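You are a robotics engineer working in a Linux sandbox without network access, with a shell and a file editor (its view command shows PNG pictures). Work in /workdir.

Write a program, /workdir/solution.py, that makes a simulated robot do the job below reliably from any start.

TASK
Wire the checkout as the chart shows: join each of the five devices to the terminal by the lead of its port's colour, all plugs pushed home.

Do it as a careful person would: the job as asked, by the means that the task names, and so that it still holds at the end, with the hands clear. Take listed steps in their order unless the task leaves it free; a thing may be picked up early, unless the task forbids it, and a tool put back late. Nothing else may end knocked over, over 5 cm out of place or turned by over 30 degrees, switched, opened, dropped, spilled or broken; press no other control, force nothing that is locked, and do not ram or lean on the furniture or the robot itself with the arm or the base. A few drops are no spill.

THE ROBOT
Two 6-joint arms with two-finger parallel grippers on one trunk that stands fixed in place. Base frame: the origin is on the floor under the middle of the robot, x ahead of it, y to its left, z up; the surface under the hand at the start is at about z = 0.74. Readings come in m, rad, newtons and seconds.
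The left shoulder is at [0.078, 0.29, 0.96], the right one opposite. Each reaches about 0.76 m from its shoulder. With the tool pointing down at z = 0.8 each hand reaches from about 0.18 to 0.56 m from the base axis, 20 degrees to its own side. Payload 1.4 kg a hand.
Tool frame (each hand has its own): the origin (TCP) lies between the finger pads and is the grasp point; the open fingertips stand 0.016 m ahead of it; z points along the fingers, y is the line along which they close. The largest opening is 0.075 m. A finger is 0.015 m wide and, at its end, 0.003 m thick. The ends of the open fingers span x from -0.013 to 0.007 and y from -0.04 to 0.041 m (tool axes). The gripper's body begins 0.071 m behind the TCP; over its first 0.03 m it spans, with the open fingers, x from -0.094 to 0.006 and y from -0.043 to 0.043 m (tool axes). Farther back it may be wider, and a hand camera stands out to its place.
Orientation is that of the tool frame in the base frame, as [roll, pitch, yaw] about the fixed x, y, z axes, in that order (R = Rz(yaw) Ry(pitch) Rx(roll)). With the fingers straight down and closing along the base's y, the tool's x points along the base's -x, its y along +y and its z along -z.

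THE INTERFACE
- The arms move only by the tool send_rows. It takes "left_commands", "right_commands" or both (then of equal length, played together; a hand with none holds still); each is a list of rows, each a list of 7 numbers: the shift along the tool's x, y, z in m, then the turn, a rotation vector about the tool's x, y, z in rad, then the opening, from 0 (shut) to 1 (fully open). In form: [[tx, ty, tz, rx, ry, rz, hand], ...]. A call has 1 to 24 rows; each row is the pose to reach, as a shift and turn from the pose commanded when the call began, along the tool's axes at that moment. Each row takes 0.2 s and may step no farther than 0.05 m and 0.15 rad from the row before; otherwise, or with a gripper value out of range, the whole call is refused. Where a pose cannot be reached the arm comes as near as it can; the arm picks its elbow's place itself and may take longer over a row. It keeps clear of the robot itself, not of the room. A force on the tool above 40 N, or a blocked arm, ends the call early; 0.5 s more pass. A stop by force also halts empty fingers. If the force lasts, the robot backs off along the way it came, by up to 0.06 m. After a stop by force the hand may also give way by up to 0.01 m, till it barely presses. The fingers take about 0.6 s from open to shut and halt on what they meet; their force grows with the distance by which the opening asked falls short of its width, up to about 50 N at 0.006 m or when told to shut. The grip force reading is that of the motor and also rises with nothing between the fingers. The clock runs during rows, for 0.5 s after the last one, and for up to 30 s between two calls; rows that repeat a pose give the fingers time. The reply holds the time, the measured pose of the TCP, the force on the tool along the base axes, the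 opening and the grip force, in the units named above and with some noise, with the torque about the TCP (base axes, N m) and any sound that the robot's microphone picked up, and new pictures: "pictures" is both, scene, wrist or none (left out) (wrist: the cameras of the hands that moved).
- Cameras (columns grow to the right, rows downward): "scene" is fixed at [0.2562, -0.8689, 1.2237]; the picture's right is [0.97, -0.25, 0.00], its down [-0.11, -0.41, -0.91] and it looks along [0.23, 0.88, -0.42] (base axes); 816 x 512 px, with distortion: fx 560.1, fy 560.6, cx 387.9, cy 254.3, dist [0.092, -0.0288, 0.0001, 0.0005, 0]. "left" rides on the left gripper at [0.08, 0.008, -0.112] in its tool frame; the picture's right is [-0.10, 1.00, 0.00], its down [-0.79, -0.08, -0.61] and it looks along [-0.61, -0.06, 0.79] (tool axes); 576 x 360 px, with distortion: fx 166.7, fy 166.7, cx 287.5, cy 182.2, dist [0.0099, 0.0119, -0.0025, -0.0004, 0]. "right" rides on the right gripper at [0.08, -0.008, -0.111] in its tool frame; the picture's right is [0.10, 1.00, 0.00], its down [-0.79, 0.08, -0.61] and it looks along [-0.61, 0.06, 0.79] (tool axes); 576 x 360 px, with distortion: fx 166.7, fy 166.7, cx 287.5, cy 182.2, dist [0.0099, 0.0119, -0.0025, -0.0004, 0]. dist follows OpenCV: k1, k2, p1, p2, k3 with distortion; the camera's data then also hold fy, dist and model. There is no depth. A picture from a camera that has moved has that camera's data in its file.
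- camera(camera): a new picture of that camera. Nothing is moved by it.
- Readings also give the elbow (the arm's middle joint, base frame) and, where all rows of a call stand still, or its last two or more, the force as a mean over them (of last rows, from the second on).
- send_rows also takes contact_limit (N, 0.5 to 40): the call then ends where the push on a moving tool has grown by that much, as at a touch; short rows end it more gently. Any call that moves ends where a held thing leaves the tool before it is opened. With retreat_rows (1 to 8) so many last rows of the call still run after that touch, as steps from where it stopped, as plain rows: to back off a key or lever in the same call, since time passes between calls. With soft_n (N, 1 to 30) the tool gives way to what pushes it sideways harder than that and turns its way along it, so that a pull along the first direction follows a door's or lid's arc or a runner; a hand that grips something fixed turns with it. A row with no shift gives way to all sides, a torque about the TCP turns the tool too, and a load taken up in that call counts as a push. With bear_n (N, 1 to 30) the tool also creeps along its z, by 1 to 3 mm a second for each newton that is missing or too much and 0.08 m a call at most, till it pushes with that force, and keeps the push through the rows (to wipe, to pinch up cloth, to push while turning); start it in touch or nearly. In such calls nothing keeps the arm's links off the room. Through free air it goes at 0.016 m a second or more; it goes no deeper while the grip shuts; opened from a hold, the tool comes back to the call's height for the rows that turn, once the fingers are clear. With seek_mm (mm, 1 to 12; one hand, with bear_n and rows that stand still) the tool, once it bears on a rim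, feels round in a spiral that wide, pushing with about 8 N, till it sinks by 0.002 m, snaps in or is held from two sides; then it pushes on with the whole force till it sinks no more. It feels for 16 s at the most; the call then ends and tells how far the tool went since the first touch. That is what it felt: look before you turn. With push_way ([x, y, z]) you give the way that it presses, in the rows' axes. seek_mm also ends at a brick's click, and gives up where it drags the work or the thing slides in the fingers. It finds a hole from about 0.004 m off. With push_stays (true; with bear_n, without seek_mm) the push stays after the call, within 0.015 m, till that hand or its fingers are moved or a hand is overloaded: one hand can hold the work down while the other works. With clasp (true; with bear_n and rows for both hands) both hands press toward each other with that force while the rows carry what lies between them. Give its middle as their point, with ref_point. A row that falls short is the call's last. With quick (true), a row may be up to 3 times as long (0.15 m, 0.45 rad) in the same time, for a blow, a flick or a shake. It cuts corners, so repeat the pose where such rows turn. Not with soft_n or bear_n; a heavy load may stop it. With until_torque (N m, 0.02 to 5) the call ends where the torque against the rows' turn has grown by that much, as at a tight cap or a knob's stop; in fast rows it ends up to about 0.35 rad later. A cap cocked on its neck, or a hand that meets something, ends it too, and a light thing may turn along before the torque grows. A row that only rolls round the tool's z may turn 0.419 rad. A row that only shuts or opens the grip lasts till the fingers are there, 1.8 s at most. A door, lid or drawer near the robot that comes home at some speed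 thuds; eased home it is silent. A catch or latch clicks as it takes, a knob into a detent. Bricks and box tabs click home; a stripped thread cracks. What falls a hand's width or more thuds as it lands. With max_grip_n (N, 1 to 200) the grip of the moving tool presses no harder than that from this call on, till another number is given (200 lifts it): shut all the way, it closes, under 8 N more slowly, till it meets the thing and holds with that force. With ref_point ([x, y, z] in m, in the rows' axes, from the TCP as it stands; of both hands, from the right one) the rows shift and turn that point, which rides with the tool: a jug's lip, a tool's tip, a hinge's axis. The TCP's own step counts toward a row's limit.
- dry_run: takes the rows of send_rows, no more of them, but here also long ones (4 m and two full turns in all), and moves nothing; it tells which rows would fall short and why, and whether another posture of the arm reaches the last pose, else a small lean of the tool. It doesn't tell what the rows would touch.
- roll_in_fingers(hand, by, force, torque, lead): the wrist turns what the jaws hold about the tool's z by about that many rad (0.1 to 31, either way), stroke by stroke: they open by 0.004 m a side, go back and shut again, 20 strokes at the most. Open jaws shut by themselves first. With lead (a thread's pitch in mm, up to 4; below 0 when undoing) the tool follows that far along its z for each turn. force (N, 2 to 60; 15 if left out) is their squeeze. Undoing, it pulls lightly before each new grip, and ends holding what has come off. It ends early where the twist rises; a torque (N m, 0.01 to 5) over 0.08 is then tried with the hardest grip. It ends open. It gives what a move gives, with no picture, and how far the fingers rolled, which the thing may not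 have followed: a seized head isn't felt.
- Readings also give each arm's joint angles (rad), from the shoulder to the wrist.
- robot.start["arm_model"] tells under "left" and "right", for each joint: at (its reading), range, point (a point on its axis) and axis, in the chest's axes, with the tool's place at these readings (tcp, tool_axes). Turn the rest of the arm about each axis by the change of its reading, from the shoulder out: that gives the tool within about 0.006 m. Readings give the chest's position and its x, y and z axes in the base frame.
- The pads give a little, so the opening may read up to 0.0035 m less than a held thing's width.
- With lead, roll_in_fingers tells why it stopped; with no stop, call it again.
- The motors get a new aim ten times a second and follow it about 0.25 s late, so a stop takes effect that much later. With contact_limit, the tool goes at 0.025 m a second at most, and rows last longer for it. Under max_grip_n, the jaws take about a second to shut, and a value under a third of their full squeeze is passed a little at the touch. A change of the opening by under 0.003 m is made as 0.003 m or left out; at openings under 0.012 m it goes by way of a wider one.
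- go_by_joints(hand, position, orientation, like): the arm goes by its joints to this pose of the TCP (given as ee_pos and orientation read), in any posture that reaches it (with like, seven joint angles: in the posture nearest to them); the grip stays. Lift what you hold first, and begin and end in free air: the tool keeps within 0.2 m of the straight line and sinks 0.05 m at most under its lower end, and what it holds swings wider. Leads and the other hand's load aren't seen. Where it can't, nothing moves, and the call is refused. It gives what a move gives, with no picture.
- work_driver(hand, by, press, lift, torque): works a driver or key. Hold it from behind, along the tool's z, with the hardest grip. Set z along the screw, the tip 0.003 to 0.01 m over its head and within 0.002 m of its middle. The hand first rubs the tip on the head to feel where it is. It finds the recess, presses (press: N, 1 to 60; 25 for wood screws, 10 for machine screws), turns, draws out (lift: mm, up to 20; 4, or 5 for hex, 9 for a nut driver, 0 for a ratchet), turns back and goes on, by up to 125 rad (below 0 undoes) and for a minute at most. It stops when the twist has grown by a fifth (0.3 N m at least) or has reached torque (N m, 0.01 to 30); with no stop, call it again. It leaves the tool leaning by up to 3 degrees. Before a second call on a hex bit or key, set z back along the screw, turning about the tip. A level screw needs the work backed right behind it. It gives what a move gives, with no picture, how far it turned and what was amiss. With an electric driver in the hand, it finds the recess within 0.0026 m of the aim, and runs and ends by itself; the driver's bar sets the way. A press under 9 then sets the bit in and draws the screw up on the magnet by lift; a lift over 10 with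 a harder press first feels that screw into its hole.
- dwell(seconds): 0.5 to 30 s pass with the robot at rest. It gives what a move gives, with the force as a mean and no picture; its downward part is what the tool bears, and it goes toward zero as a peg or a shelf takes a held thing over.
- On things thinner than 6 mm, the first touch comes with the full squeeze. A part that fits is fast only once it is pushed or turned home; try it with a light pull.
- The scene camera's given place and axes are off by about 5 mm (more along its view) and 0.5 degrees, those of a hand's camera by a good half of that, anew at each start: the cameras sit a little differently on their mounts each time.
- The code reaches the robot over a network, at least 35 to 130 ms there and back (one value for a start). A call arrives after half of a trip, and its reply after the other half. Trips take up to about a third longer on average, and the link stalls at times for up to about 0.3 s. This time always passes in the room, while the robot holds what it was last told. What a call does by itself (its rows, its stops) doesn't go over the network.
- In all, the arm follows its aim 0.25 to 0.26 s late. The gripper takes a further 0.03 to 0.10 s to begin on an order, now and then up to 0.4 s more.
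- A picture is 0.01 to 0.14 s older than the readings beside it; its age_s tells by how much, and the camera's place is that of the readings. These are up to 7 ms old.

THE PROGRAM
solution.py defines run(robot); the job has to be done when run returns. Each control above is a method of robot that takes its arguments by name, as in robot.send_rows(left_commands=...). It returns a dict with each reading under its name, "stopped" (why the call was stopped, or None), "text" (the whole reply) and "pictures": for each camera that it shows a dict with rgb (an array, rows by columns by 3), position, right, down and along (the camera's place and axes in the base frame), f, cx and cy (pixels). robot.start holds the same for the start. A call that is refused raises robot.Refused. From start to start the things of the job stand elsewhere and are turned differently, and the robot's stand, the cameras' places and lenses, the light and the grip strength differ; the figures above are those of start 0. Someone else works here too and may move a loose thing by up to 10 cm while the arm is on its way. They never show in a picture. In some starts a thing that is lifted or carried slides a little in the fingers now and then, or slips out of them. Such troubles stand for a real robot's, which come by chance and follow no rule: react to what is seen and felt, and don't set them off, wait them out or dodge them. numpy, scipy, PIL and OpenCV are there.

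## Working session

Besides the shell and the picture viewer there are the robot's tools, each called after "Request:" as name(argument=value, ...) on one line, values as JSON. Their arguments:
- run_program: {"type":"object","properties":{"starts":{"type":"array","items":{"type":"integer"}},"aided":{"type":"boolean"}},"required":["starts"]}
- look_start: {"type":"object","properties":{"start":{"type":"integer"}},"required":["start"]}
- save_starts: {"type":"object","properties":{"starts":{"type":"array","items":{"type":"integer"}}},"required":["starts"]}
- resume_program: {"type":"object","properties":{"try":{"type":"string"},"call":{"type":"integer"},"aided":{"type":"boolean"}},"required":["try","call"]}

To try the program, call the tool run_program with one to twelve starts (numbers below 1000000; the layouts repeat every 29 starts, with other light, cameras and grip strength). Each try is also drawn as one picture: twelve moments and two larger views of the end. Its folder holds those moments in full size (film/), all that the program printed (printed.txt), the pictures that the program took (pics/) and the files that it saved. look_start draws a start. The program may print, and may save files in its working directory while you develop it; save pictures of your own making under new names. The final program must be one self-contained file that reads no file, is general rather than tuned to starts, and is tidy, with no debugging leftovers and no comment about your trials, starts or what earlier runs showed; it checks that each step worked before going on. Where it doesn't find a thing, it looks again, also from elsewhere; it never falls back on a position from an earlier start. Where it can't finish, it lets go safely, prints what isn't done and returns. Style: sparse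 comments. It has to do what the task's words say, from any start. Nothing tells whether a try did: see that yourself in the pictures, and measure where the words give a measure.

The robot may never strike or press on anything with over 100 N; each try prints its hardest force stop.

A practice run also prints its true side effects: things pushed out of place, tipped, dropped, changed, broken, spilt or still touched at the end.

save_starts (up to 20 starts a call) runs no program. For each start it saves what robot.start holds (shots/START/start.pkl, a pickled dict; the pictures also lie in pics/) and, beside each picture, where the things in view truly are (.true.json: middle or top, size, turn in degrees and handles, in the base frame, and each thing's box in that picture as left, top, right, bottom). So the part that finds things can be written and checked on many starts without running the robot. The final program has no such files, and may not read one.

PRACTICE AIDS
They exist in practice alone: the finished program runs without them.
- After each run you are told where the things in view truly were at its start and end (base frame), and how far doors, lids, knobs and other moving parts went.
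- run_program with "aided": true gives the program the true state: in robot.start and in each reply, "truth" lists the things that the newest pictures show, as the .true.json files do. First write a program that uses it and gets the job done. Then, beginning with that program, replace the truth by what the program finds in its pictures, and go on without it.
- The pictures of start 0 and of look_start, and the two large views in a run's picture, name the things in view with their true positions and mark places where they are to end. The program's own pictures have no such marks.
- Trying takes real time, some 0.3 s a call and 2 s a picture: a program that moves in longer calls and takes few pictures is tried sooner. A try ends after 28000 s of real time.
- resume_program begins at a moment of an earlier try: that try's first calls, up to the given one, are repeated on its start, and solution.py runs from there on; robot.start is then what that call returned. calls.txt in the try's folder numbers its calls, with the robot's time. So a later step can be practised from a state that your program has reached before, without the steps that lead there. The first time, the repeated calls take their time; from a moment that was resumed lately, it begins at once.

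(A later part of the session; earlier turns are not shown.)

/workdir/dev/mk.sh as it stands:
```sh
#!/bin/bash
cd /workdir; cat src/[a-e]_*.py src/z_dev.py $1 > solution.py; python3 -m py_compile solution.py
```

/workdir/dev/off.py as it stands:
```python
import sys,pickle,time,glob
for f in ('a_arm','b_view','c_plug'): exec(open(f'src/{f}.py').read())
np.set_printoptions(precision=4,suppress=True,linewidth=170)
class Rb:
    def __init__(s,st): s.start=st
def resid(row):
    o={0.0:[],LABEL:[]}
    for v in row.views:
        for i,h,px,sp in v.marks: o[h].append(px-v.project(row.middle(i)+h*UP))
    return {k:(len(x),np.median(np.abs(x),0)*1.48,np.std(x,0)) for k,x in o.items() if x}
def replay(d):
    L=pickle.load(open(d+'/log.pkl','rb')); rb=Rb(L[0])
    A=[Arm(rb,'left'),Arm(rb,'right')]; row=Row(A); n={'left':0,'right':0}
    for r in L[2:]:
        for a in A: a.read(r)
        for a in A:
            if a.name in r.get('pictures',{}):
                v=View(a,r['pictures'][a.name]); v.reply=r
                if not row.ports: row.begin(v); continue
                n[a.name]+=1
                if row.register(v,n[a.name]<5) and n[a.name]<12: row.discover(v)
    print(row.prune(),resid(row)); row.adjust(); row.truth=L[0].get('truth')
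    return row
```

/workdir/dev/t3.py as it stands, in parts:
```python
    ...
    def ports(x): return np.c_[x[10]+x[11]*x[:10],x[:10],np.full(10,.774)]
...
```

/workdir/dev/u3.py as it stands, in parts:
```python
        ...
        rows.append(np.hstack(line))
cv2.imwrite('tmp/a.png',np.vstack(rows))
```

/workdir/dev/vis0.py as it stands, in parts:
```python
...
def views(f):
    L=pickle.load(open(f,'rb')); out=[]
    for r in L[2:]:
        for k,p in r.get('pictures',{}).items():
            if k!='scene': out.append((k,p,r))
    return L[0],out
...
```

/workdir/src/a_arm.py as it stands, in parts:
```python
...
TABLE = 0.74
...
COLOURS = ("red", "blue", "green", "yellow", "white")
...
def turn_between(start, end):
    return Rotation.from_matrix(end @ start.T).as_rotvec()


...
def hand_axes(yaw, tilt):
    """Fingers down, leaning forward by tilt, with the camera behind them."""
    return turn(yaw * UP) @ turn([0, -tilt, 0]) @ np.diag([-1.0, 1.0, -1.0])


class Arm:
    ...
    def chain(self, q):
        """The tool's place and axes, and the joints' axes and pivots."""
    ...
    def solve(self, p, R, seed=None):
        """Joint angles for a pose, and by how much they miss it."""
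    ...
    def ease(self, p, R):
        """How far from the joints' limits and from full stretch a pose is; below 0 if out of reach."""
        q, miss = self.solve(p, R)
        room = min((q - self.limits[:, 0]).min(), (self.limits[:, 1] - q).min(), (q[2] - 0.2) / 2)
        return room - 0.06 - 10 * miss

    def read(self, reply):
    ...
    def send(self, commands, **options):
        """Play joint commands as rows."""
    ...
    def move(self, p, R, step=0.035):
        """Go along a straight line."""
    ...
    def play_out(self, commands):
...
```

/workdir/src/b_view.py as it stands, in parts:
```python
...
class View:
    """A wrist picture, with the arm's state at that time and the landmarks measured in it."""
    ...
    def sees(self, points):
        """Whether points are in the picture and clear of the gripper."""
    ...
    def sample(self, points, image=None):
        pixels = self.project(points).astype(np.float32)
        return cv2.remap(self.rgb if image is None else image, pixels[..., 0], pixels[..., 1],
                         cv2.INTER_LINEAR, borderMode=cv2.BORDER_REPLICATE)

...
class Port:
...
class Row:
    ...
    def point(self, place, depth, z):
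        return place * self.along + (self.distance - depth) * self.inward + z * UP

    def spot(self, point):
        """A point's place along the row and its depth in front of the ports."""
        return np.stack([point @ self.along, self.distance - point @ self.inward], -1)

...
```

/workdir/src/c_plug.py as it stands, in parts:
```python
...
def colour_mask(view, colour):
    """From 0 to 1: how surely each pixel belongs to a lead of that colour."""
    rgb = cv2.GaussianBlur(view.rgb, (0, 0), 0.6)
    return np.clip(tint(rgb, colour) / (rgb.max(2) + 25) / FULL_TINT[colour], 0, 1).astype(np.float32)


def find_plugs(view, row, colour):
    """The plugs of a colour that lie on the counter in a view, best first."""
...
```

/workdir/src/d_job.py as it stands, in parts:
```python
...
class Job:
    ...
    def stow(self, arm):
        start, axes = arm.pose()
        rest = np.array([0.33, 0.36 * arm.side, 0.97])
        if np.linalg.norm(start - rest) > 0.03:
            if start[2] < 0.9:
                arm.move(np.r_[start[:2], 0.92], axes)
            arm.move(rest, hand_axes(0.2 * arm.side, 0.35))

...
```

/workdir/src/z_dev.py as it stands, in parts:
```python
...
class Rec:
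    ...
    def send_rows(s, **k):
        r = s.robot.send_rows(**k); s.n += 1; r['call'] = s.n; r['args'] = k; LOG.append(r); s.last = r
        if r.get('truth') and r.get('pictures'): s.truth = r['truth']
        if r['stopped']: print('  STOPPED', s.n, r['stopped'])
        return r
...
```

```bash
cd /workdir && cat dev/u5.py | head -40; grep -E ' step ' runs/012_start0/printed.txt | awk '$1>=338 && $1<=350 || $1>=385 && $1<=397 || $1>=538' ; python3 - <<'E'
import json,glob,numpy as np
for k in range(29):
    t=json.load(open(glob.glob(f'shots/{k}/pics/*scene.true.json')[0]))
    if isinstance(t,dict): t=t.get('things',t)
    print(k,' '.join('%s(%.2f %.2f %.0f)'%(x['name'][0],x['centre'][0],x['centre'][1],x.get('yaw',0)) for x in t if 'plug' in x['name']))
E
```

```text
exec(open('dev/off.py').read())
D=pickle.load(open('runs/012_start0/log.pkl','rb')); L=D['log']; rb=Rb(L[0]); A={k:Arm(rb,k) for k in('left','right')}
C={k:a.chain(a.q)[:2] for k,a in A.items()}
for r in L[1:]:
    k='left' if 'left_commands' in r['args'] else 'right'; a=A[k]; x=np.array(r['args'][k+'_commands'][-1]); p,R=C[k]
    C[k]=p+R@x[:3],R@turn(x[3:6]); q0=a.q; a.read(r); P,B=a.chain(a.q)[:2]
    qc=a.solve(*C[k],a.q)[0]
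    n=r['call']
    if n in (80,81,82,199,200,201,282,283,284,344,345,346,391,392,393,451,452,453,545,546,547):
        J=a.jacobian(a.q,P); W=np.linalg.solve(J.T,STIFFNESS*(qc-a.q))
        print(n,k,'lag',qc-a.q,'pos %.3f rot %.3f'%(np.linalg.norm(C[k][0]-P),np.linalg.norm(turn_between(B,C[k][1]))),'F',W[:3].round(1),W[3:].round(2),a.force,bool(r['stopped']),'snap' in r['text'],r['t'])
    if r['stopped']: C[k]=P,B
    if n in (283,): print('CMD',list(qc), np.array(r['left_ee_pos']))
338   step [6.6 0.  0.9] [-0.1 -0.2  0. ]
347   step [16.5 -0.2  0.8] [-0.  -0.5 -0.2]
349   step [16.   0.1  0.6] [-0.3  0.8  0.1]
385   step [7.1 0.5 0.4] [-0.1 -0.3  0.1]
394   step [16.9  0.3  0.3] [ 0.   0.3 -0.1]
396   step [-42.7   1.2 -20.7] [ 0.1 12.7  0.2]
538   step [ 4.  -0.1 -0.4] [ 0.  -0.1  0.1]
548   step [13.6 -1.7  0.6] [-0.  -0.2 -0.6]
550   step [10.8 -0.4 -0.6] [-0.4  0.7  0.2]
0 b(0.40 0.18 -76) b(0.42 0.08 -75) r(0.49 0.04 -91) r(0.49 -0.07 -91) g(0.48 0.31 -90) g(0.48 0.20 -90) y(0.47 -0.32 -70) y(0.51 -0.42 -70) w(0.44 -0.13 -102) w(0.42 -0.24 -102)
1 b(0.49 0.18 -116) b(0.44 0.08 -116) r(0.44 0.03 -111) r(0.40 -0.07 -110) g(0.38 0.28 -110) g(0.34 0.18 -110) y(0.45 -0.31 -90) y(0.45 -0.42 -90) w(0.50 -0.06 -100) w(0.48 -0.17 -100)
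2 b(0.38 0.23 -112) b(0.34 0.13 -112) r(0.42 0.11 -103) r(0.40 0.01 -103) g(0.40 0.40 -71) g(0.43 0.30 -71) y(0.29 -0.20 -73) y(0.32 -0.30 -73) w(0.40 -0.06 -104) w(0.37 -0.17 -104)
3 b(0.47 0.18 -113) b(0.43 0.08 -113) r(0.50 0.10 -115) r(0.46 -0.00 -115) g(0.35 0.33 -65) g(0.40 0.23 -65) y(0.49 -0.33 -105) y(0.46 -0.43 -105) w(0.50 -0.05 -91) w(0.49 -0.16 -91)
4 b(0.46 0.18 -91) b(0.46 0.08 -90) r(0.49 0.02 -90) r(0.49 -0.09 -90) g(0.36 0.22 -95) g(0.35 0.11 -95) y(0.45 -0.29 -94) y(0.44 -0.40 -93) w(0.45 -0.13 -74) w(0.48 -0.23 -74)
5 b(0.44 0.20 -94) b(0.43 0.09 -94) r(0.42 0.03 -86) r(0.43 -0.08 -86) g(0.34 0.21 -93) g(0.34 0.10 -93) y(0.35 -0.21 -85) y(0.35 -0.31 -85) w(0.43 -0.12 -97) w(0.42 -0.23 -97)
6 b(0.44 0.18 -98) b(0.43 0.08 -98) r(0.44 0.03 -90) r(0.44 -0.08 -89) g(0.52 0.34 -124) g(0.46 0.25 -124) y(0.35 -0.26 -65) y(0.40 -0.36 -65) w(0.33 -0.01 -71) w(0.37 -0.11 -71)
7 b(0.28 0.47 -52) b(0.35 0.39 -52) r(0.39 0.35 -44) r(0.46 0.28 -43) g(0.16 0.58 -72) g(0.20 0.48 -72) y(0.63 0.12 -13) y(0.74 0.10 -9) w(0.51 0.24 -37) w(0.60 0.17 -37)
8 b(0.49 0.19 -92) b(0.49 0.08 -92) r(0.46 0.03 -93) r(0.45 -0.07 -93) g(0.39 0.34 -77) g(0.42 0.24 -77) y(0.44 -0.29 -113) y(0.40 -0.39 -113) w(0.43 -0.14 -116) w(0.39 -0.23 -116)
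9 b(0.49 0.18 -117) b(0.44 0.08 -117) r(0.45 0.03 -79) r(0.47 -0.07 -78) g(0.56 0.39 -124) g(0.50 0.30 -124) y(0.36 -0.27 -65) y(0.40 -0.36 -65) w(0.40 -0.14 -55) w(0.47 -0.23 -55)
10 b(0.37 0.28 -103) b(0.34 0.18 -103) r(0.41 0.13 -97) r(0.40 0.02 -97) g(0.40 0.48 -74) g(0.43 0.38 -74) y(0.38 -0.17 -69) y(0.42 -0.27 -69) w(0.42 -0.02 -90) w(0.42 -0.13 -90)
11 b(0.45 0.29 -84) b(0.47 0.18 -84) r(0.45 0.13 -88) r(0.45 0.02 -88) g(0.51 0.46 -101) g(0.49 0.35 -101) y(0.47 -0.18 -98) y(0.45 -0.28 -98) w(0.43 -0.03 -88) w(0.43 -0.14 -88)
12 b(0.44 0.19 -94) b(0.43 0.08 -94) r(0.47 0.03 -96) r(0.46 -0.07 -96) g(0.39 0.34 -102) g(0.37 0.24 -102) y(0.35 -0.18 -64) y(0.39 -0.28 -64) w(0.43 -0.12 -81) w(0.45 -0.23 -75)
13 b(0.46 0.19 -99) b(0.44 0.09 -99) r(0.43 0.03 -79) r(0.45 -0.08 -79) g(0.37 0.28 -97) g(0.35 0.17 -97) y(0.46 -0.34 -53) y(0.52 -0.43 -53) w(0.47 -0.14 -111) w(0.43 -0.24 -111)
14 b(0.42 0.18 -66) b(0.47 0.08 -66) r(0.42 0.04 -90) r(0.42 -0.07 -90) g(0.47 0.39 -81) g(0.49 0.28 -80) y(0.43 -0.27 -94) y(0.42 -0.38 -94) w(0.44 -0.12 -94) w(0.44 -0.23 -94)
15 b(0.46 0.19 -94) b(0.45 0.09 -94) r(0.50 0.04 -94) r(0.49 -0.07 -94) g(0.37 0.21 -104) g(0.34 0.10 -104) y(0.33 -0.21 -74) y(0.36 -0.31 -74) w(0.34 -0.04 -54) w(0.41 -0.12 -54)
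16 b(0.41 0.13 -124) b(0.35 0.04 -124) r(0.49 0.13 -95) r(0.48 0.03 -95) g(0.55 0.43 -129) g(0.48 0.34 -129) y(0.35 -0.22 -61) y(0.40 -0.32 -61) w(0.47 -0.02 -95) w(0.46 -0.13 -95)
17 b(0.46 0.18 -117) b(0.41 0.08 -116) r(0.45 0.03 -107) r(0.42 -0.07 -107) g(0.48 0.35 -92) g(0.47 0.24 -92) y(0.32 -0.23 -75) y(0.35 -0.34 -75) w(0.49 -0.12 -95) w(0.48 -0.23 -95)
18 b(0.43 0.18 -61) b(0.48 0.09 -61) r(0.48 0.03 -109) r(0.44 -0.07 -109) g(0.42 0.30 -34) g(0.50 0.20 -59) y(0.47 -0.28 -65) y(0.52 -0.38 -65) w(0.44 -0.13 -109) w(0.40 -0.23 -109)
19 b(0.37 0.08 -97) b(0.36 -0.02 -97) r(0.47 0.10 -86) r(0.47 -0.01 -86) g(0.36 0.26 -99) g(0.35 0.15 -99) y(0.36 -0.26 -81) y(0.38 -0.36 -81) w(0.47 -0.17 -77) w(0.49 -0.28 -77)
20 b(0.40 0.09 -115) b(0.35 -0.00 -115) r(0.49 0.03 -88) r(0.50 -0.08 -88) g(0.45 0.33 -73) g(0.48 0.23 -73) y(0.41 -0.30 -53) y(0.48 -0.39 -53) w(0.47 -0.12 -109) w(0.44 -0.23 -109)
21 b(0.42 0.29 -81) b(0.44 0.18 -81) r(0.36 0.15 -78) r(0.39 0.05 -78) g(0.41 0.47 -116) g(0.36 0.37 -116) y(0.27 -0.13 -70) y(0.31 -0.23 -70) w(0.37 -0.04 -68) w(0.41 -0.14 -68)
22 b(0.47 0.28 -108) b(0.44 0.17 -108) r(0.48 0.13 -90) r(0.48 0.03 -90) g(0.45 0.45 -105) g(0.42 0.35 -105) y(0.41 -0.21 -68) y(0.46 -0.31 -68) w(0.46 -0.03 -110) w(0.43 -0.13 -110)
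23 b(0.38 0.23 -68) b(0.42 0.13 -68) r(0.39 0.08 -83) r(0.40 -0.03 -83) g(0.46 0.42 -123) g(0.40 0.33 -123) y(0.41 -0.24 -103) y(0.38 -0.35 -103) w(0.40 -0.09 -114) w(0.36 -0.19 -114)
24 b(0.24 0.43 -49) b(0.31 0.35 -49) r(0.30 0.28 -34) r(0.40 0.22 -34) g(0.10 0.58 -39) g(0.19 0.52 -39) y(0.50 0.05 -74) y(0.53 -0.05 -74) w(0.45 0.20 -29) w(0.55 0.15 -29)
25 b(0.41 0.20 -91) b(0.41 0.09 -91) r(0.36 0.04 -78) r(0.38 -0.06 -78) g(0.32 0.23 -105) g(0.29 0.12 -105) y(0.37 -0.30 -62) y(0.42 -0.40 -62) w(0.29 -0.06 -55) w(0.35 -0.15 -55)
26 b(0.47 0.18 -99) b(0.46 0.07 -99) r(0.44 0.03 -79) r(0.46 -0.08 -79) g(0.49 0.39 -86) g(0.50 0.28 -86) y(0.47 -0.29 -118) y(0.42 -0.39 -118) w(0.34 -0.05 -68) w(0.38 -0.15 -68)
27 b(0.47 0.20 -91) b(0.47 0.09 -91) r(0.42 0.03 -91) r(0.41 -0.07 -90) g(0.37 0.24 -105) g(0.35 0.14 -105) y(0.48 -0.31 -121) y(0.42 -0.41 -121) w(0.46 -0.12 -76) w(0.48 -0.23 -76)
28 b(0.41 0.28 -71) b(0.45 0.18 -70) r(0.46 0.13 -93) r(0.45 0.02 -93) g(0.37 0.37 -126) g(0.30 0.28 -126) y(0.42 -0.19 -86) y(0.42 -0.30 -86) w(0.40 -0.03 -89) w(0.40 -0.13 -89)
```

```bash
cd /workdir && cat >> dev/off.py <<'E'

def load(d):
    D=pickle.load(open(d+'/log.pkl','rb')); rb=Rb(D['log'][0]); A=[Arm(rb,'left'),Arm(rb,'right')]
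    for a,x in zip(A,D['arms']): a.__dict__.update(x)
    row=Row(A); row.yaw,row.distance,row.places=D['row']
    for x in D['ports']: p=Port(''); p.__dict__.update(x); row.ports.append(p)
    for x in D['views']:
        v=View.__new__(View); v.__dict__.update(x); v.arm=A[x['side']=='right']; v.rgb=v.rgb.astype(np.float32); v.marks=[(row.ports[m[0]],*m[1:]) for m in x['marks']]; row.views.append(v)
    row.log=D['log']; row.by={getattr(v,'call',0):v for v in row.views}
    return row
def top(v,row,s0=-0.5,s1=0.45,d1=0.33,z=TABLE+0.008,cell=0.001):
    s,d=np.meshgrid(np.arange(s1,s0,-cell),np.arange(-0.04,d1,cell))
    P=row.point(s[...,None],d[...,None],z); im=v.sample(P)*np.where(v.sees(P),1,0.4)[...,None]
    return np.clip(im[...,::-1]*1.2,0,255).astype(np.uint8).copy(), (lambda p:(int((s1-row.spot(p)[0])/cell),int((row.spot(p)[1]+0.04)/cell)))
E
cat > dev/v1.py <<'E'
exec(open('dev/off.py').read())
row=load(sys.argv[1]); ims=[]
for p in row.ports: p.filled=False
for c in map(int,sys.argv[2:]):
    v=row.by[c]; im,f=top(v,row); t=time.time()
    for col in COLOURS:
        for p in find_plugs(v,row,col):
            cv2.arrowedLine(im,f(p.middle),f(p.tip),(255,0,255),1); cv2.putText(im,'%.2f'%p.score,f(p.middle-0.02*row.along),0,0.4,(255,255,255))
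    print(time.time()-t); cv2.putText(im,str(c),(5,15),0,0.5,(0,255,255)); ims.append(im)
if len(ims)%2: ims.append(ims[0]*0)
cv2.imwrite('tmp/a.png',np.vstack([np.hstack(ims[i:i+2]) for i in range(0,len(ims),2)]))
E
python3 dev/v1.py runs/012_start0 35 37 41 289 458 555
```

```text
0.4374525547027588
0.496628999710083
0.4399278163909912
0.3864755630493164
0.43840599060058594
0.4935019016265869
```

View /workdir/tmp/a.png

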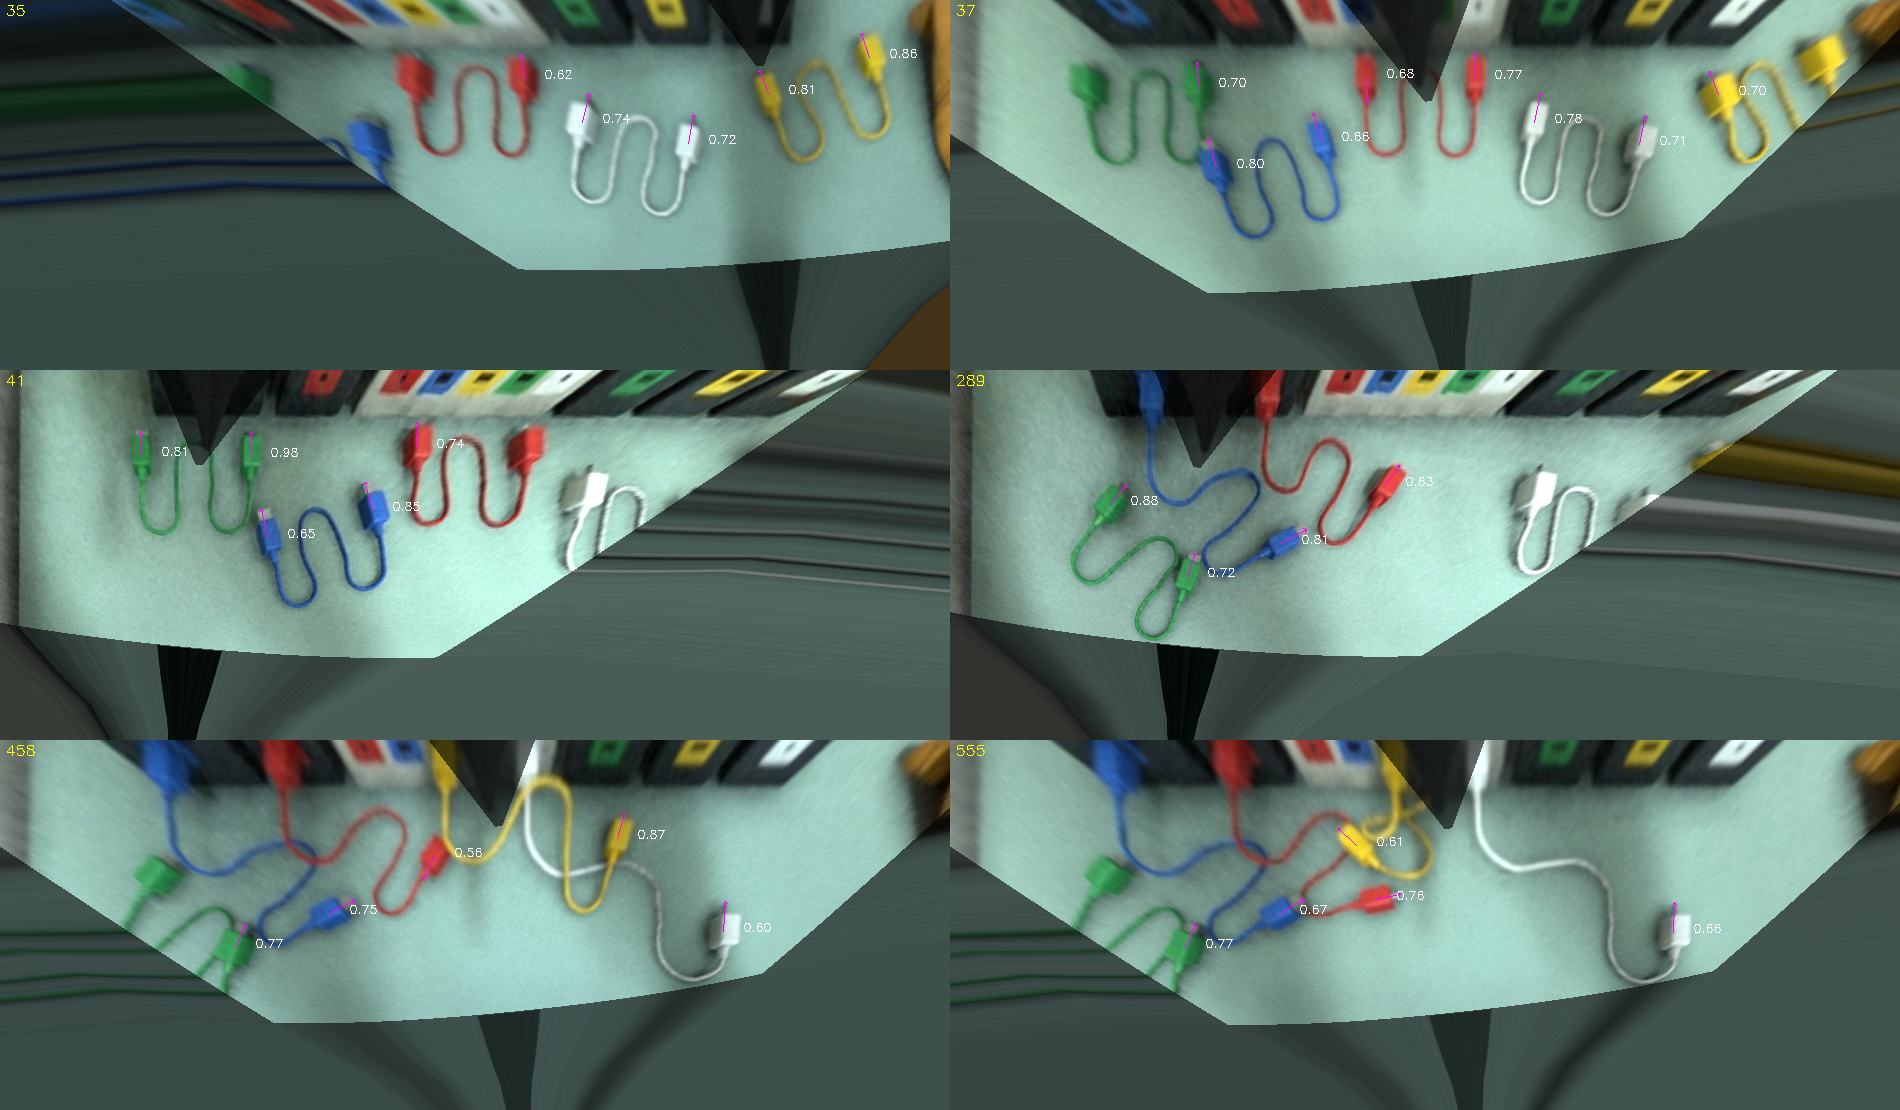

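```bash
cd /workdir && cat > dev/v2.py <<'E'
exec(open('dev/off.py').read())
row=load('runs/012_start0'); ims=[]
for p in row.ports: p.filled=False
for c,col in ((43,'red'),(51,'red'),(90,'red'),(114,'blue'),(41,'green'),(310,'white'),(413,'yellow'),(461,'yellow')):
    v=row.by[c]; ps=find_plugs(v,row,col); p=min(ps,key=lambda p:np.linalg.norm(p.middle-v.tcp))
    x,y=np.meshgrid(np.arange(50,-50,-0.25)*0.001,np.arange(30,-30,-0.25)*0.001,indexing='ij')
    P=p.middle+x[...,None]*p.axes[:,0]+y[...,None]*p.axes[:,1]
    a=np.clip(v.sample(P)[...,::-1]*1.2,0,255).astype(np.uint8); b=(v.sample(P,colour_mask(v,col))*255).astype(np.uint8)
    ims.append(np.vstack([a,np.dstack([b]*3)]))
cv2.imwrite('tmp/a.png',np.hstack(ims))
E
python3 dev/v2.py
```

```text
Traceback (most recent call last):
  File "/workdir/dev/v2.py", line 5, in <module>
    v=row.by[c]; ps=find_plugs(v,row,col); p=min(ps,key=lambda p:np.linalg.norm(p.middle-v.tcp))
                                             ~~~^^^^^^^^^^^^^^^^^^^^^^^^^^^^^^^^^^^^^^^^^^^^^^^^
ValueError: min() iterable argument is empty
```

View /workdir/tmp/a.png

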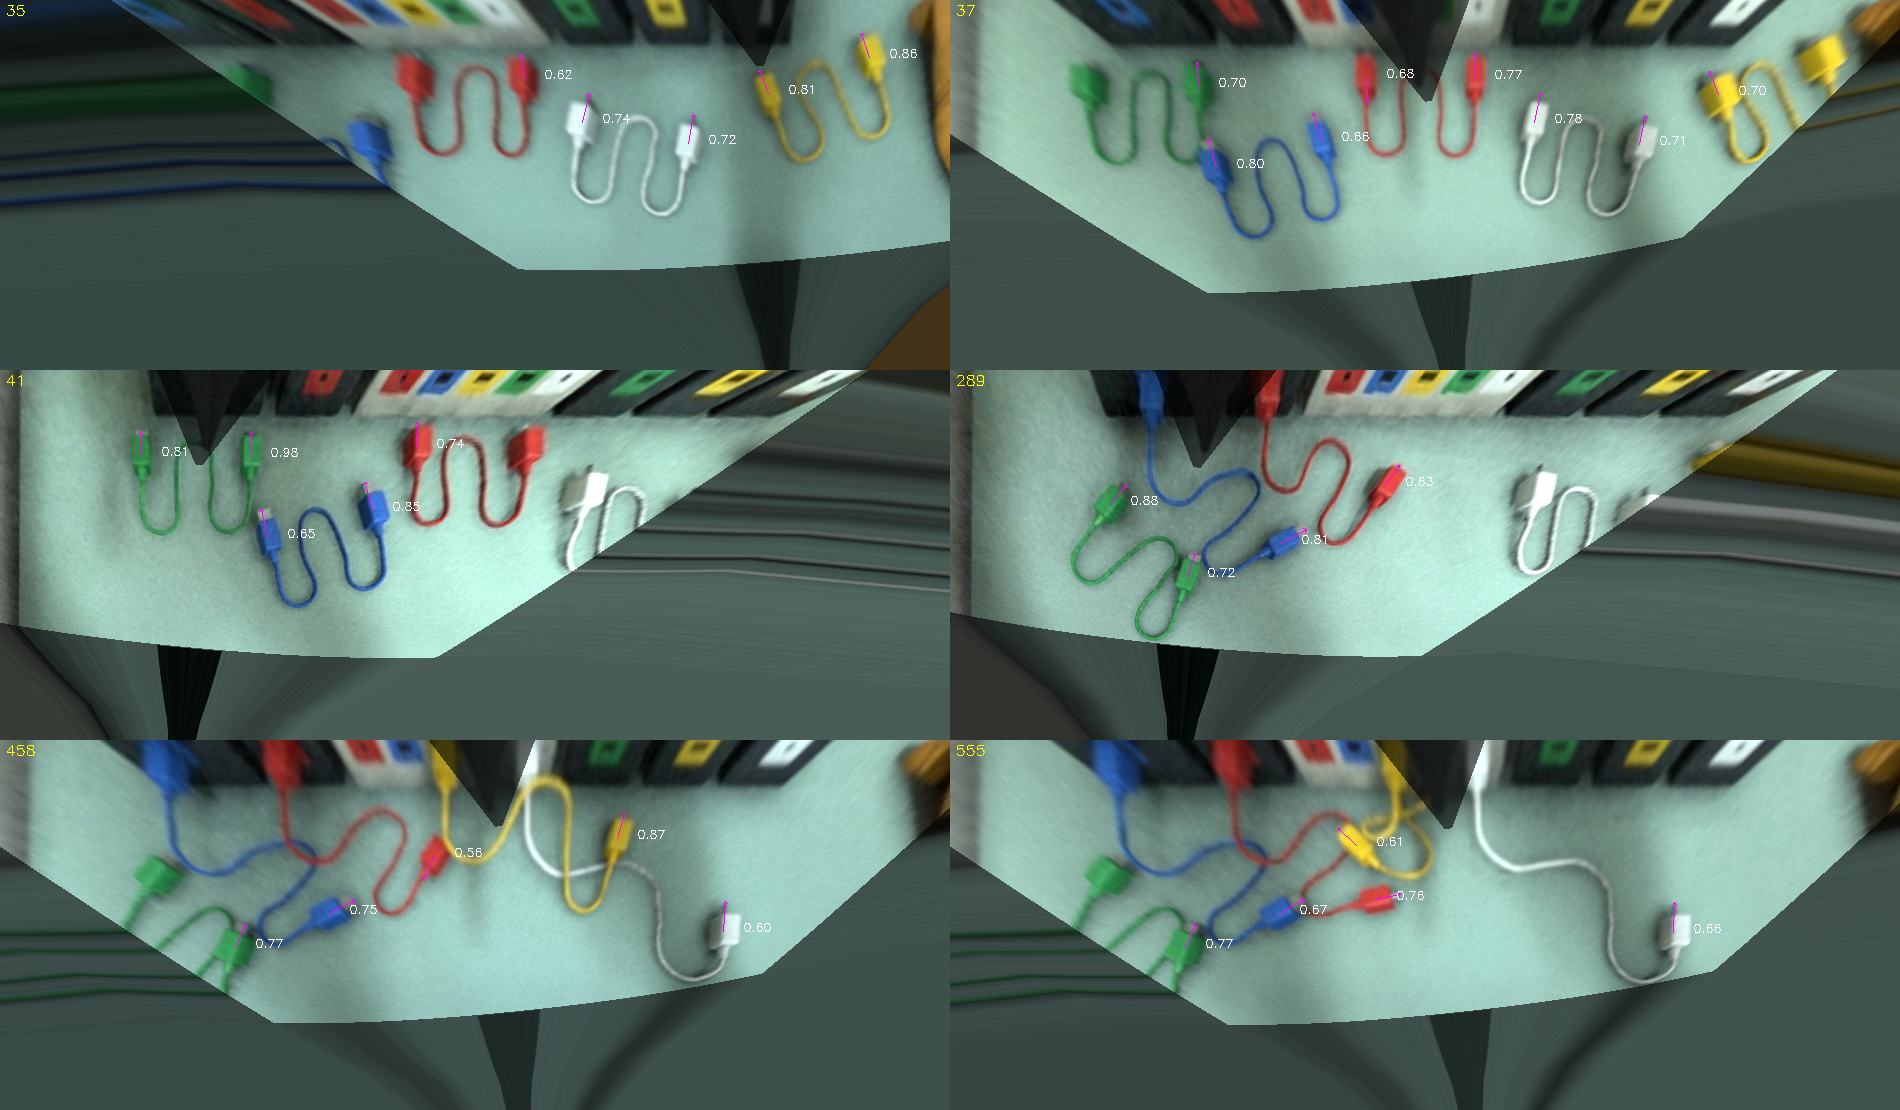

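```bash
cd /workdir && sed -i "s/(51,'red'),(90,'red')/(37,'red'),(289,'red')/" dev/v2.py && python3 dev/v2.py
```

```text
(no output)
```

View /workdir/tmp/a.png

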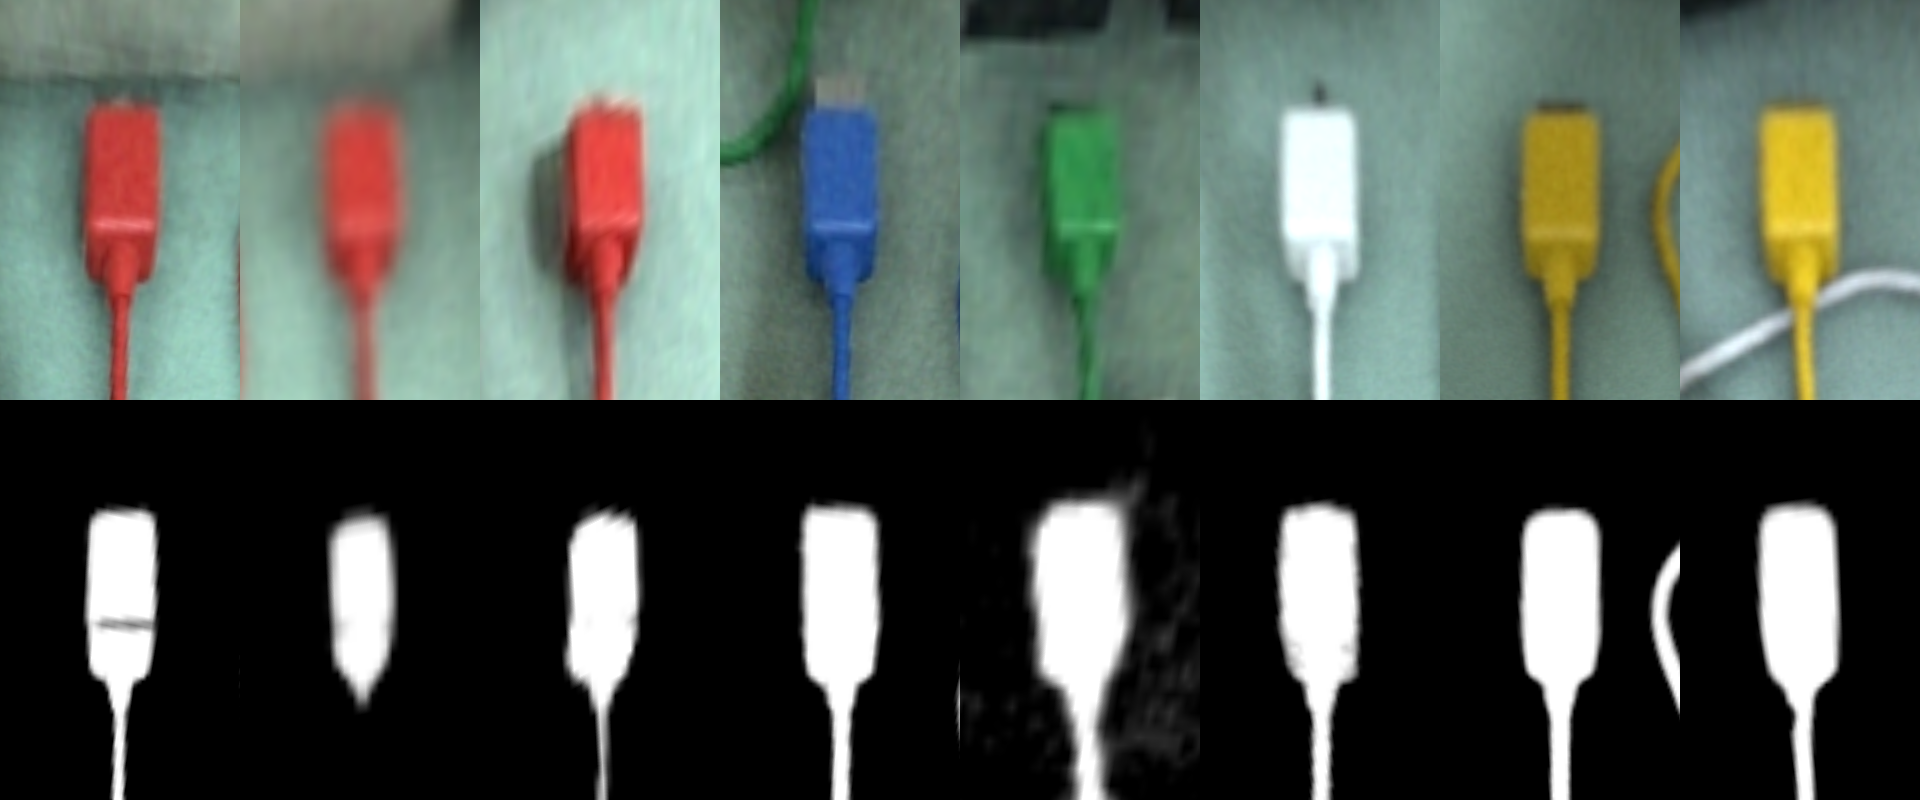

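```bash
cd /workdir && cat > dev/e2.py <<'E'
def main(job):
    arm = job.arms[0]; p0, R0 = arm.chain(arm.command)[:2]
    def dry(p, R):
        mid = np.array([0.4, p[1], 0.9])
        rows = [[float(x) for x in (*R0.T @ (a - p0), *R0.T @ turn_between(R0, R), 0.4)] for a in (mid, p)]
        r = REC.robot.dry_run(left_commands=rows)
        return r['text'].replace('\n', ' | ')
    for tilt, yaw in ((0.6, 0), (0.3, 0), (0.0, 0), (0.6, -0.8), (0.6, 0.6)):
        for y in (0.0, 0.15, 0.3):
            for z in (0.76, 0.83, 0.88):
                for x in (0.33, 0.30, 0.27, 0.24):
                    p = np.array([x, y, z]); R = hand_axes(yaw, tilt)
                    print(tilt, yaw, p, 'cam', p + R @ arm.mount[0], 'ease %.2f' % arm.ease(p, R), dry(p, R)[:260])
E
dev/mk.sh dev/e2.py
```

```text
(no output)
```

Request:
run_program(starts=[0], aided=true)

```text
start 0: the program ran to its end; ended at 11 s after 180 calls; force stops 0; side effects: none; picture: runs/015_start0/film.png
truly, at the start (base frame, m): blue lead middle [0.376, 0.122, 0.743]; blue plug middle [0.398, 0.183, 0.748], turned -76.0 degrees; blue plug middle [0.425, 0.079, 0.748], turned -75.0 degrees; red lead middle [0.451, -0.019, 0.743]; red plug middle [0.487, 0.035, 0.748], turned -91.0 degrees; red plug middle [0.486, -0.073, 0.748], turned -91.0 degrees; green lead middle [0.443, 0.257, 0.743]; green plug middle [0.478, 0.31, 0.748], turned -90.0 degrees; green plug middle [0.477, 0.202, 0.748], turned -90.0 degrees; yellow lead middle [0.455, -0.379, 0.743]; yellow plug middle [0.469, -0.317, 0.748], turned -70.0 degrees; yellow plug middle [0.506, -0.418, 0.748], turned -70.0 degrees; white lead middle [0.396, -0.177, 0.743]; white plug middle [0.443, -0.132, 0.748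], turned -102.0 degrees; white plug middle [0.421, -0.238, 0.748], turned -102.0 degrees
truly, at the end (base frame, m): blue lead middle [0.376, 0.122, 0.743]; blue plug middle [0.398, 0.183, 0.748], turned -76.0 degrees; blue plug middle [0.425, 0.079, 0.748], turned -75.0 degrees; red lead middle [0.451, -0.019, 0.743]; red plug middle [0.487, 0.035, 0.748], turned -91.0 degrees; red plug middle [0.486, -0.073, 0.748], turned -91.0 degrees; green lead middle [0.443, 0.257, 0.743]; green plug middle [0.478, 0.31, 0.748], turned -90.0 degrees; green plug middle [0.477, 0.202, 0.748], turned -90.0 degrees; yellow lead middle [0.455, -0.379, 0.743]; yellow plug middle [0.469, -0.317, 0.748], turned -70.0 degrees; yellow plug middle [0.506, -0.418, 0.748], turned -70.0 degrees; white lead middle [0.396, -0.177, 0.743]; white plug middle [0.443, -0.132, 0.748], turned -102.0 degrees; white plug middle [0.421, -0.238, 0.748], turned -102.0 degrees
 hand would fall short: row 2 (row 2: the arm would meet the robot's body; short by 0.047 m and 0.0 rad; no clear posture reaches the last pose from here; it does with the tool turned by [-0.297, 0.436, 0.0] rad about the base axes)
0.6 0.6 [0.24 0.15 0.76] cam [0.1291 0.0841 0.8068] ease 0.44 left hand would fall short: row 2 (row 2: the arm would meet the robot's body; short by 0.08 m and 0.0 rad; no clear posture reaches the last pose from here)
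0.6 0.6 [0.33 0.15 0.83] cam [0.2191 0.0841 0.8768] ease 0.73 every row is in reach
0.6 0.6 [0.3  0.15 0.83] cam [0.1891 0.0841 0.8768] ease 0.65 every row is in reach
0.6 0.6 [0.27 0.15 0.83] cam [0.1591 0.0841 0.8768] ease 0.58 every row is in reach
0.6 0.6 [0.24 0.15 0.83] cam [0.1291 0.0841 0.8768] ease 0.46 every row is in reach
0.6 0.6 [0.33 0.15 0.88] cam [0.2191 0.0841 0.9268] ease 0.77 every row is in reach
0.6 0.6 [0.3  0.15 0.88] cam [0.1891 0.0841 0.9268] ease 0.68 every row is in reach
0.6 0.6 [0.27 0.15 0.88] cam [0.1591 0.0841 0.9268] ease 0.58 every row is in reach
0.6 0.6 [0.24 0.15 0.88] cam [0.1291 0.0841 0.9268] ease 0.46 every row is in reach
0.6 0.6 [0.33 0.3  0.76] cam [0.2191 0.2341 0.8068] ease 0.30 every row is in reach
0.6 0.6 [0.3  0.3  0.76] cam [0.1891 0.2341 0.8068] ease 0.18 every row is in reach
0.6 0.6 [0.27 0.3  0.76] cam [0.1591 0.2341 0.8068] ease 0.07 left hand would fall short: row 2 (row 2: the arm would meet the robot's body; short by 0.047 m and 0.0 rad; no clear posture reaches the last pose from here; it does with the tool turned by [-0.297, 0.436, 0.0] rad about the base axes)
0.6 0.6 [0.24 0.3  0.76] cam [0.1291 0.2341 0.8068] ease -0.04 left hand would fall short: row 2 (row 2: the arm would meet the robot's body; short by 0.08 m and 0.0 rad; no clear posture reaches the last pose from here)
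0.6 0.6 [0.33 0.3  0.83] cam [0.2191 0.2341 0.8768] ease 0.40 every row is in reach
0.6 0.6 [0.3  0.3  0.83] cam [0.1891 0.2341 0.8768] ease 0.30 every row is in reach
0.6 0.6 [0.27 0.3  0.83] cam [0.1591 0.2341 0.8768] ease 0.20 every row is in reach
0.6 0.6 [0.24 0.3  0.83] cam [0.1291 0.2341 0.8768] ease 0.12 every row is in reach
0.6 0.6 [0.33 0.3  0.88] cam [0.2191 0.2341 0.9268] ease 0.52 every row is in reach
0.6 0.6 [0.3  0.3  0.88] cam [0.1891 0.2341 0.9268] ease 0.43 every row is in reach
0.6 0.6 [0.27 0.3  0.88] cam [0.1591 0.2341 0.9268] ease 0.35 every row is in reach
0.6 0.6 [0.24 0.3  0.88] cam [0.1291 0.2341 0.9268] ease 0.29 every row is in reach
cpu 0.69470896
```

```bash
cd /workdir && python3 - <<'E'
import re,collections
T=collections.OrderedDict()
for l in open('runs/015_start0/printed.txt'):
    m=re.match(r'(\S+) (\S+) \[(.*?)\] cam \[(.*?)\] ease (\S+) (.*)',l)
    if not m: continue
    p=list(map(float,m[3].split())); c=list(map(float,m[4].split()))
    s='ok' if 'every' in m[6] else ('B' if 'body' in m[6] else 'R')+(re.search(r'short by (\S+)',m[6]) or [0,'?'])[1]
    T.setdefault((m[1],m[2],p[1],p[2],round(c[2],3)),[]).append('%.3f:%s(%s)'%(c[0],s,m[5]))
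for k,v in T.items():
    if any(':ok' not in x for x in v): print(k,*v)
E
```

```text
('0.6', '0', 0.0, 0.76, 0.807) 0.201:ok(0.86) 0.171:B0.03(0.89) 0.141:B0.069(0.83) 0.111:B0.09(0.79)
('0.6', '0', 0.15, 0.76, 0.807) 0.201:ok(0.43) 0.171:B0.03(0.34) 0.141:B0.069(0.26) 0.111:B0.09(0.19)
('0.6', '0', 0.3, 0.76, 0.807) 0.201:ok(0.21) 0.171:B0.033(0.09) 0.141:B0.07(-0.03) 0.111:B0.09(-0.95)
('0.6', '0', 0.3, 0.83, 0.877) 0.201:ok(0.31) 0.171:ok(0.21) 0.141:ok(0.12) 0.111:B0.021(0.04)
('0.6', '0', 0.3, 0.88, 0.927) 0.201:ok(0.44) 0.171:ok(0.35) 0.141:B0.007(0.28) 0.111:B0.038(0.22)
('0.3', '0', 0.0, 0.76, 0.843) 0.221:ok(0.74) 0.191:ok(0.79) 0.161:B0.027(0.83) 0.131:B0.041(0.87)
('0.3', '0', 0.15, 0.76, 0.843) 0.221:ok(0.70) 0.191:ok(0.59) 0.161:B0.026(0.49) 0.131:B0.041(0.39)
('0.3', '0', 0.3, 0.76, 0.843) 0.221:ok(0.51) 0.191:ok(0.39) 0.161:B0.027(0.27) 0.131:B0.039(0.15)
('0.3', '0', 0.3, 0.83, 0.913) 0.221:ok(0.61) 0.191:ok(0.50) 0.161:ok(0.39) 0.131:B0.011(0.29)
('0.3', '0', 0.3, 0.88, 0.963) 0.221:ok(0.73) 0.191:ok(0.63) 0.161:ok(0.53) 0.131:B0.022(0.44)
('0.6', '-0.8', 0.0, 0.76, 0.807) 0.246:ok(0.78) 0.216:ok(0.70) 0.186:ok(0.62) 0.156:B0.04(0.55)
('0.6', '-0.8', 0.15, 0.76, 0.807) 0.246:ok(0.39) 0.216:ok(0.28) 0.186:ok(0.17) 0.156:B0.04(0.07)
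('0.6', '-0.8', 0.3, 0.76, 0.807) 0.246:ok(0.36) 0.216:ok(0.25) 0.186:ok(0.14) 0.156:B0.04(0.03)
('0.6', '0.6', 0.0, 0.76, 0.807) 0.219:R0.157(0.42) 0.189:R0.172(0.34) 0.159:R0.191(0.25) 0.129:R0.213(0.16)
('0.6', '0.6', 0.0, 0.83, 0.877) 0.219:R0.099(0.42) 0.189:R0.122(0.34) 0.159:R0.148(0.25) 0.129:R0.175(0.16)
('0.6', '0.6', 0.0, 0.88, 0.927) 0.219:R0.073(0.42) 0.189:R0.103(0.34) 0.159:R0.132(0.25) 0.129:R0.162(0.16)
('0.6', '0.6', 0.15, 0.76, 0.807) 0.219:ok(0.65) 0.189:ok(0.57) 0.159:B0.047(0.50) 0.129:B0.08(0.44)
('0.6', '0.6', 0.3, 0.76, 0.807) 0.219:ok(0.30) 0.189:ok(0.18) 0.159:B0.047(0.07) 0.129:B0.08(-0.04)
```

```bash
cd /workdir && grep '^0.6 0.6 \[0.33 0.   0.76' runs/015_start0/printed.txt; python3 - <<'E'
import json,glob,numpy as np
t=json.load(open(glob.glob(f'shots/0/pics/*scene.true.json')[0]))
print(t if not isinstance(t,list) else [ (x['name']) for x in t])
E
```

```text
0.6 0.6 [0.33 0.   0.76] cam [ 0.2191 -0.0659  0.8068] ease 0.42 left hand would fall short: row 2 (row 2: the arm would meet the other arm; short by 0.157 m and 0.0 rad; another posture of the arm reaches the last pose)
{'time_s': 0.0, 'things': [{'name': 'blue lead', 'centre': [0.376, 0.122, 0.743], 'corners': [[0.358, 0.066, 0.744], [0.4, 0.072, 0.748], [0.373, 0.177, 0.748], [0.333, 0.162, 0.744]], 'top_z': 0.748, 'box': [297, 249, 350, 277]}, {'name': 'blue plug', 'centre': [0.398, 0.183, 0.748], 'size': [0.018, 0.016, 0.054], 'yaw': -76.0, 'tilt': 90, 'foot_top_z': [0.74, 0.756], 'box': [317, 241, 342, 253]}, {'name': 'blue plug', 'centre': [0.425, 0.079, 0.748], 'size': [0.018, 0.016, 0.054], 'yaw': -75.0, 'tilt': 90, 'foot_top_z': [0.74, 0.756], 'box': [339, 261, 365, 274]}, {'name': 'red lead', 'centre': [0.451, -0.019, 0.743], 'corners': [[0.419, -0.068, 0.744], [0.461,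 -0.073, 0.748], [0.463, 0.035, 0.748], [0.42, 0.031, 0.744]], 'top_z': 0.748, 'box': [352, 274, 406, 308]}, {'name': 'red plug', 'centre': [0.487, 0.035, 0.748], 'size': [0.018, 0.016, 0.05], 'yaw': -91.0, 'tilt': 90, 'foot_top_z': [0.74, 0.756], 'box': [375, 267, 402, 279]}, {'name': 'red plug', 'centre': [0.486, -0.073, 0.748], 'size': [0.018, 0.016, 0.05], 'yaw': -91.0, 'tilt': 90, 'foot_top_z': [0.74, 0.756], 'box': [389, 295, 418, 308]}, {'name': 'green lead', 'centre': [0.443, 0.257, 0.743], 'corners': [[0.412, 0.208, 0.744], [0.453, 0.202, 0.748], [0.454, 0.31, 0.748], [0.412, 0.306, 0.744]], 'top_z': 0.748, 'box': [324, 221, 370, 244]}, {'name': 'green plug', 'centre': [0.478, 0.31, 0.748], 'size': [0.018, 0.016, 0.05], 'yaw': -90.0, 'tilt': 90, 'foot_top_z': [0.74, 0.756], 'box': [344, 216, 366, 226]}, {'name': 'green plug', 'centre': [0.477, 0.202, 0.748], 'size': [0.018, 0.016, 0.05], 'yaw': -90.0, 'tilt': 90, 'foot_top_z': [0.74, 0.756], 'box': [353, 234, 377, 245]}, {'name': 'yellow lead', 'centre': [0.455, -0.379, 0.743], 'corners': [[0.442, -0.436, 0.744], [0.483, -0.427, 0.748], [0.495, -0.349, 0.742], [0.409, -0.344, 0.744]], 'top_z': 0.748, 'box': [403, 398, 487, 470]}, {'name': 'yellow plug', 'centre': [0.469, -0.317, 0.748], 'size': [0.018, 0.016, 0.05], 'yaw': -70.0, 'tilt': 90, 'foot_top_z': [0.74, 0.756], 'box': [425, 381, 459, 404]}, {'name': 'yellow plug', 'centre': [0.506, -0.418, 0.748], 'size': [0.018, 0.016, 0.05], 'yaw': -70.0, 'tilt': 90, 'foot_top_z': [0.74, 0.756], 'box': [483, 429, 520, 456]}, {'name': 'white lead', 'centre': [0.396, -0.177, 0.743], 'corners': [[0.395, -0.233, 0.748], [0.45, -0.176, 0.742], [0.375, -0.123, 0.744], [0.356, -0.219, 0.744]], 'top_z': 0.748, 'box': [339, 321, 404, 367]}, {'name': 'white plug', 'centre': [0.443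, -0.132, 0.748], 'size': [0.018, 0.016, 0.055], 'yaw': -102.0, 'tilt': 90, 'foot_top_z': [0.74, 0.756], 'box': [371, 316, 406, 329]}, {'name': 'white plug', 'centre': [0.421, -0.238, 0.748], 'size': [0.018, 0.016, 0.055], 'yaw': -102.0, 'tilt': 90, 'foot_top_z': [0.74, 0.756], 'box': [373, 355, 411, 371]}]}
```

```bash
cd /workdir && cat > dev/e2.py <<'E'
def main(job):
    arm = job.arms[0]
    job.stow(job.arms[1])
    def show(tag): print(tag, 'meas', arm.chain(arm.q)[0], 'cmd', arm.chain(arm.command)[0], [l for l in REC.last['text'].split('\n') if not l.startswith(('left', 'right', 'chest'))], REC.last['stopped'])
    R = hand_axes(0, 0.6)
    arm.move(np.array([0.36, 0.1, 0.80]), R); show('a')
    arm.move(np.array([0.25, 0.1, 0.78]), R); show('b')
    arm.send([arm.command]); show('c')
    arm.play_out([arm.solve(arm.chain(arm.command)[0] + [0.11, 0, 0.02], R, arm.command)[0]]); show('d')
    arm.move(np.array([0.5, 0.2, 0.95]), R); show('e')
    rows = [[float(x) for x in (*arm.chain(arm.command)[1].T @ [0.04 * i, 0, 0], 0, 0, 0, 1)] for i in range(1, 9)]
    arm.read(REC.send_rows(left_commands=rows)); show('f')
    arm.read(REC.send_rows(left_commands=[[-x for x in r[:6]] + [1] for r in rows])); show('g')
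E
dev/mk.sh dev/e2.py
```

```text
(no output)
```

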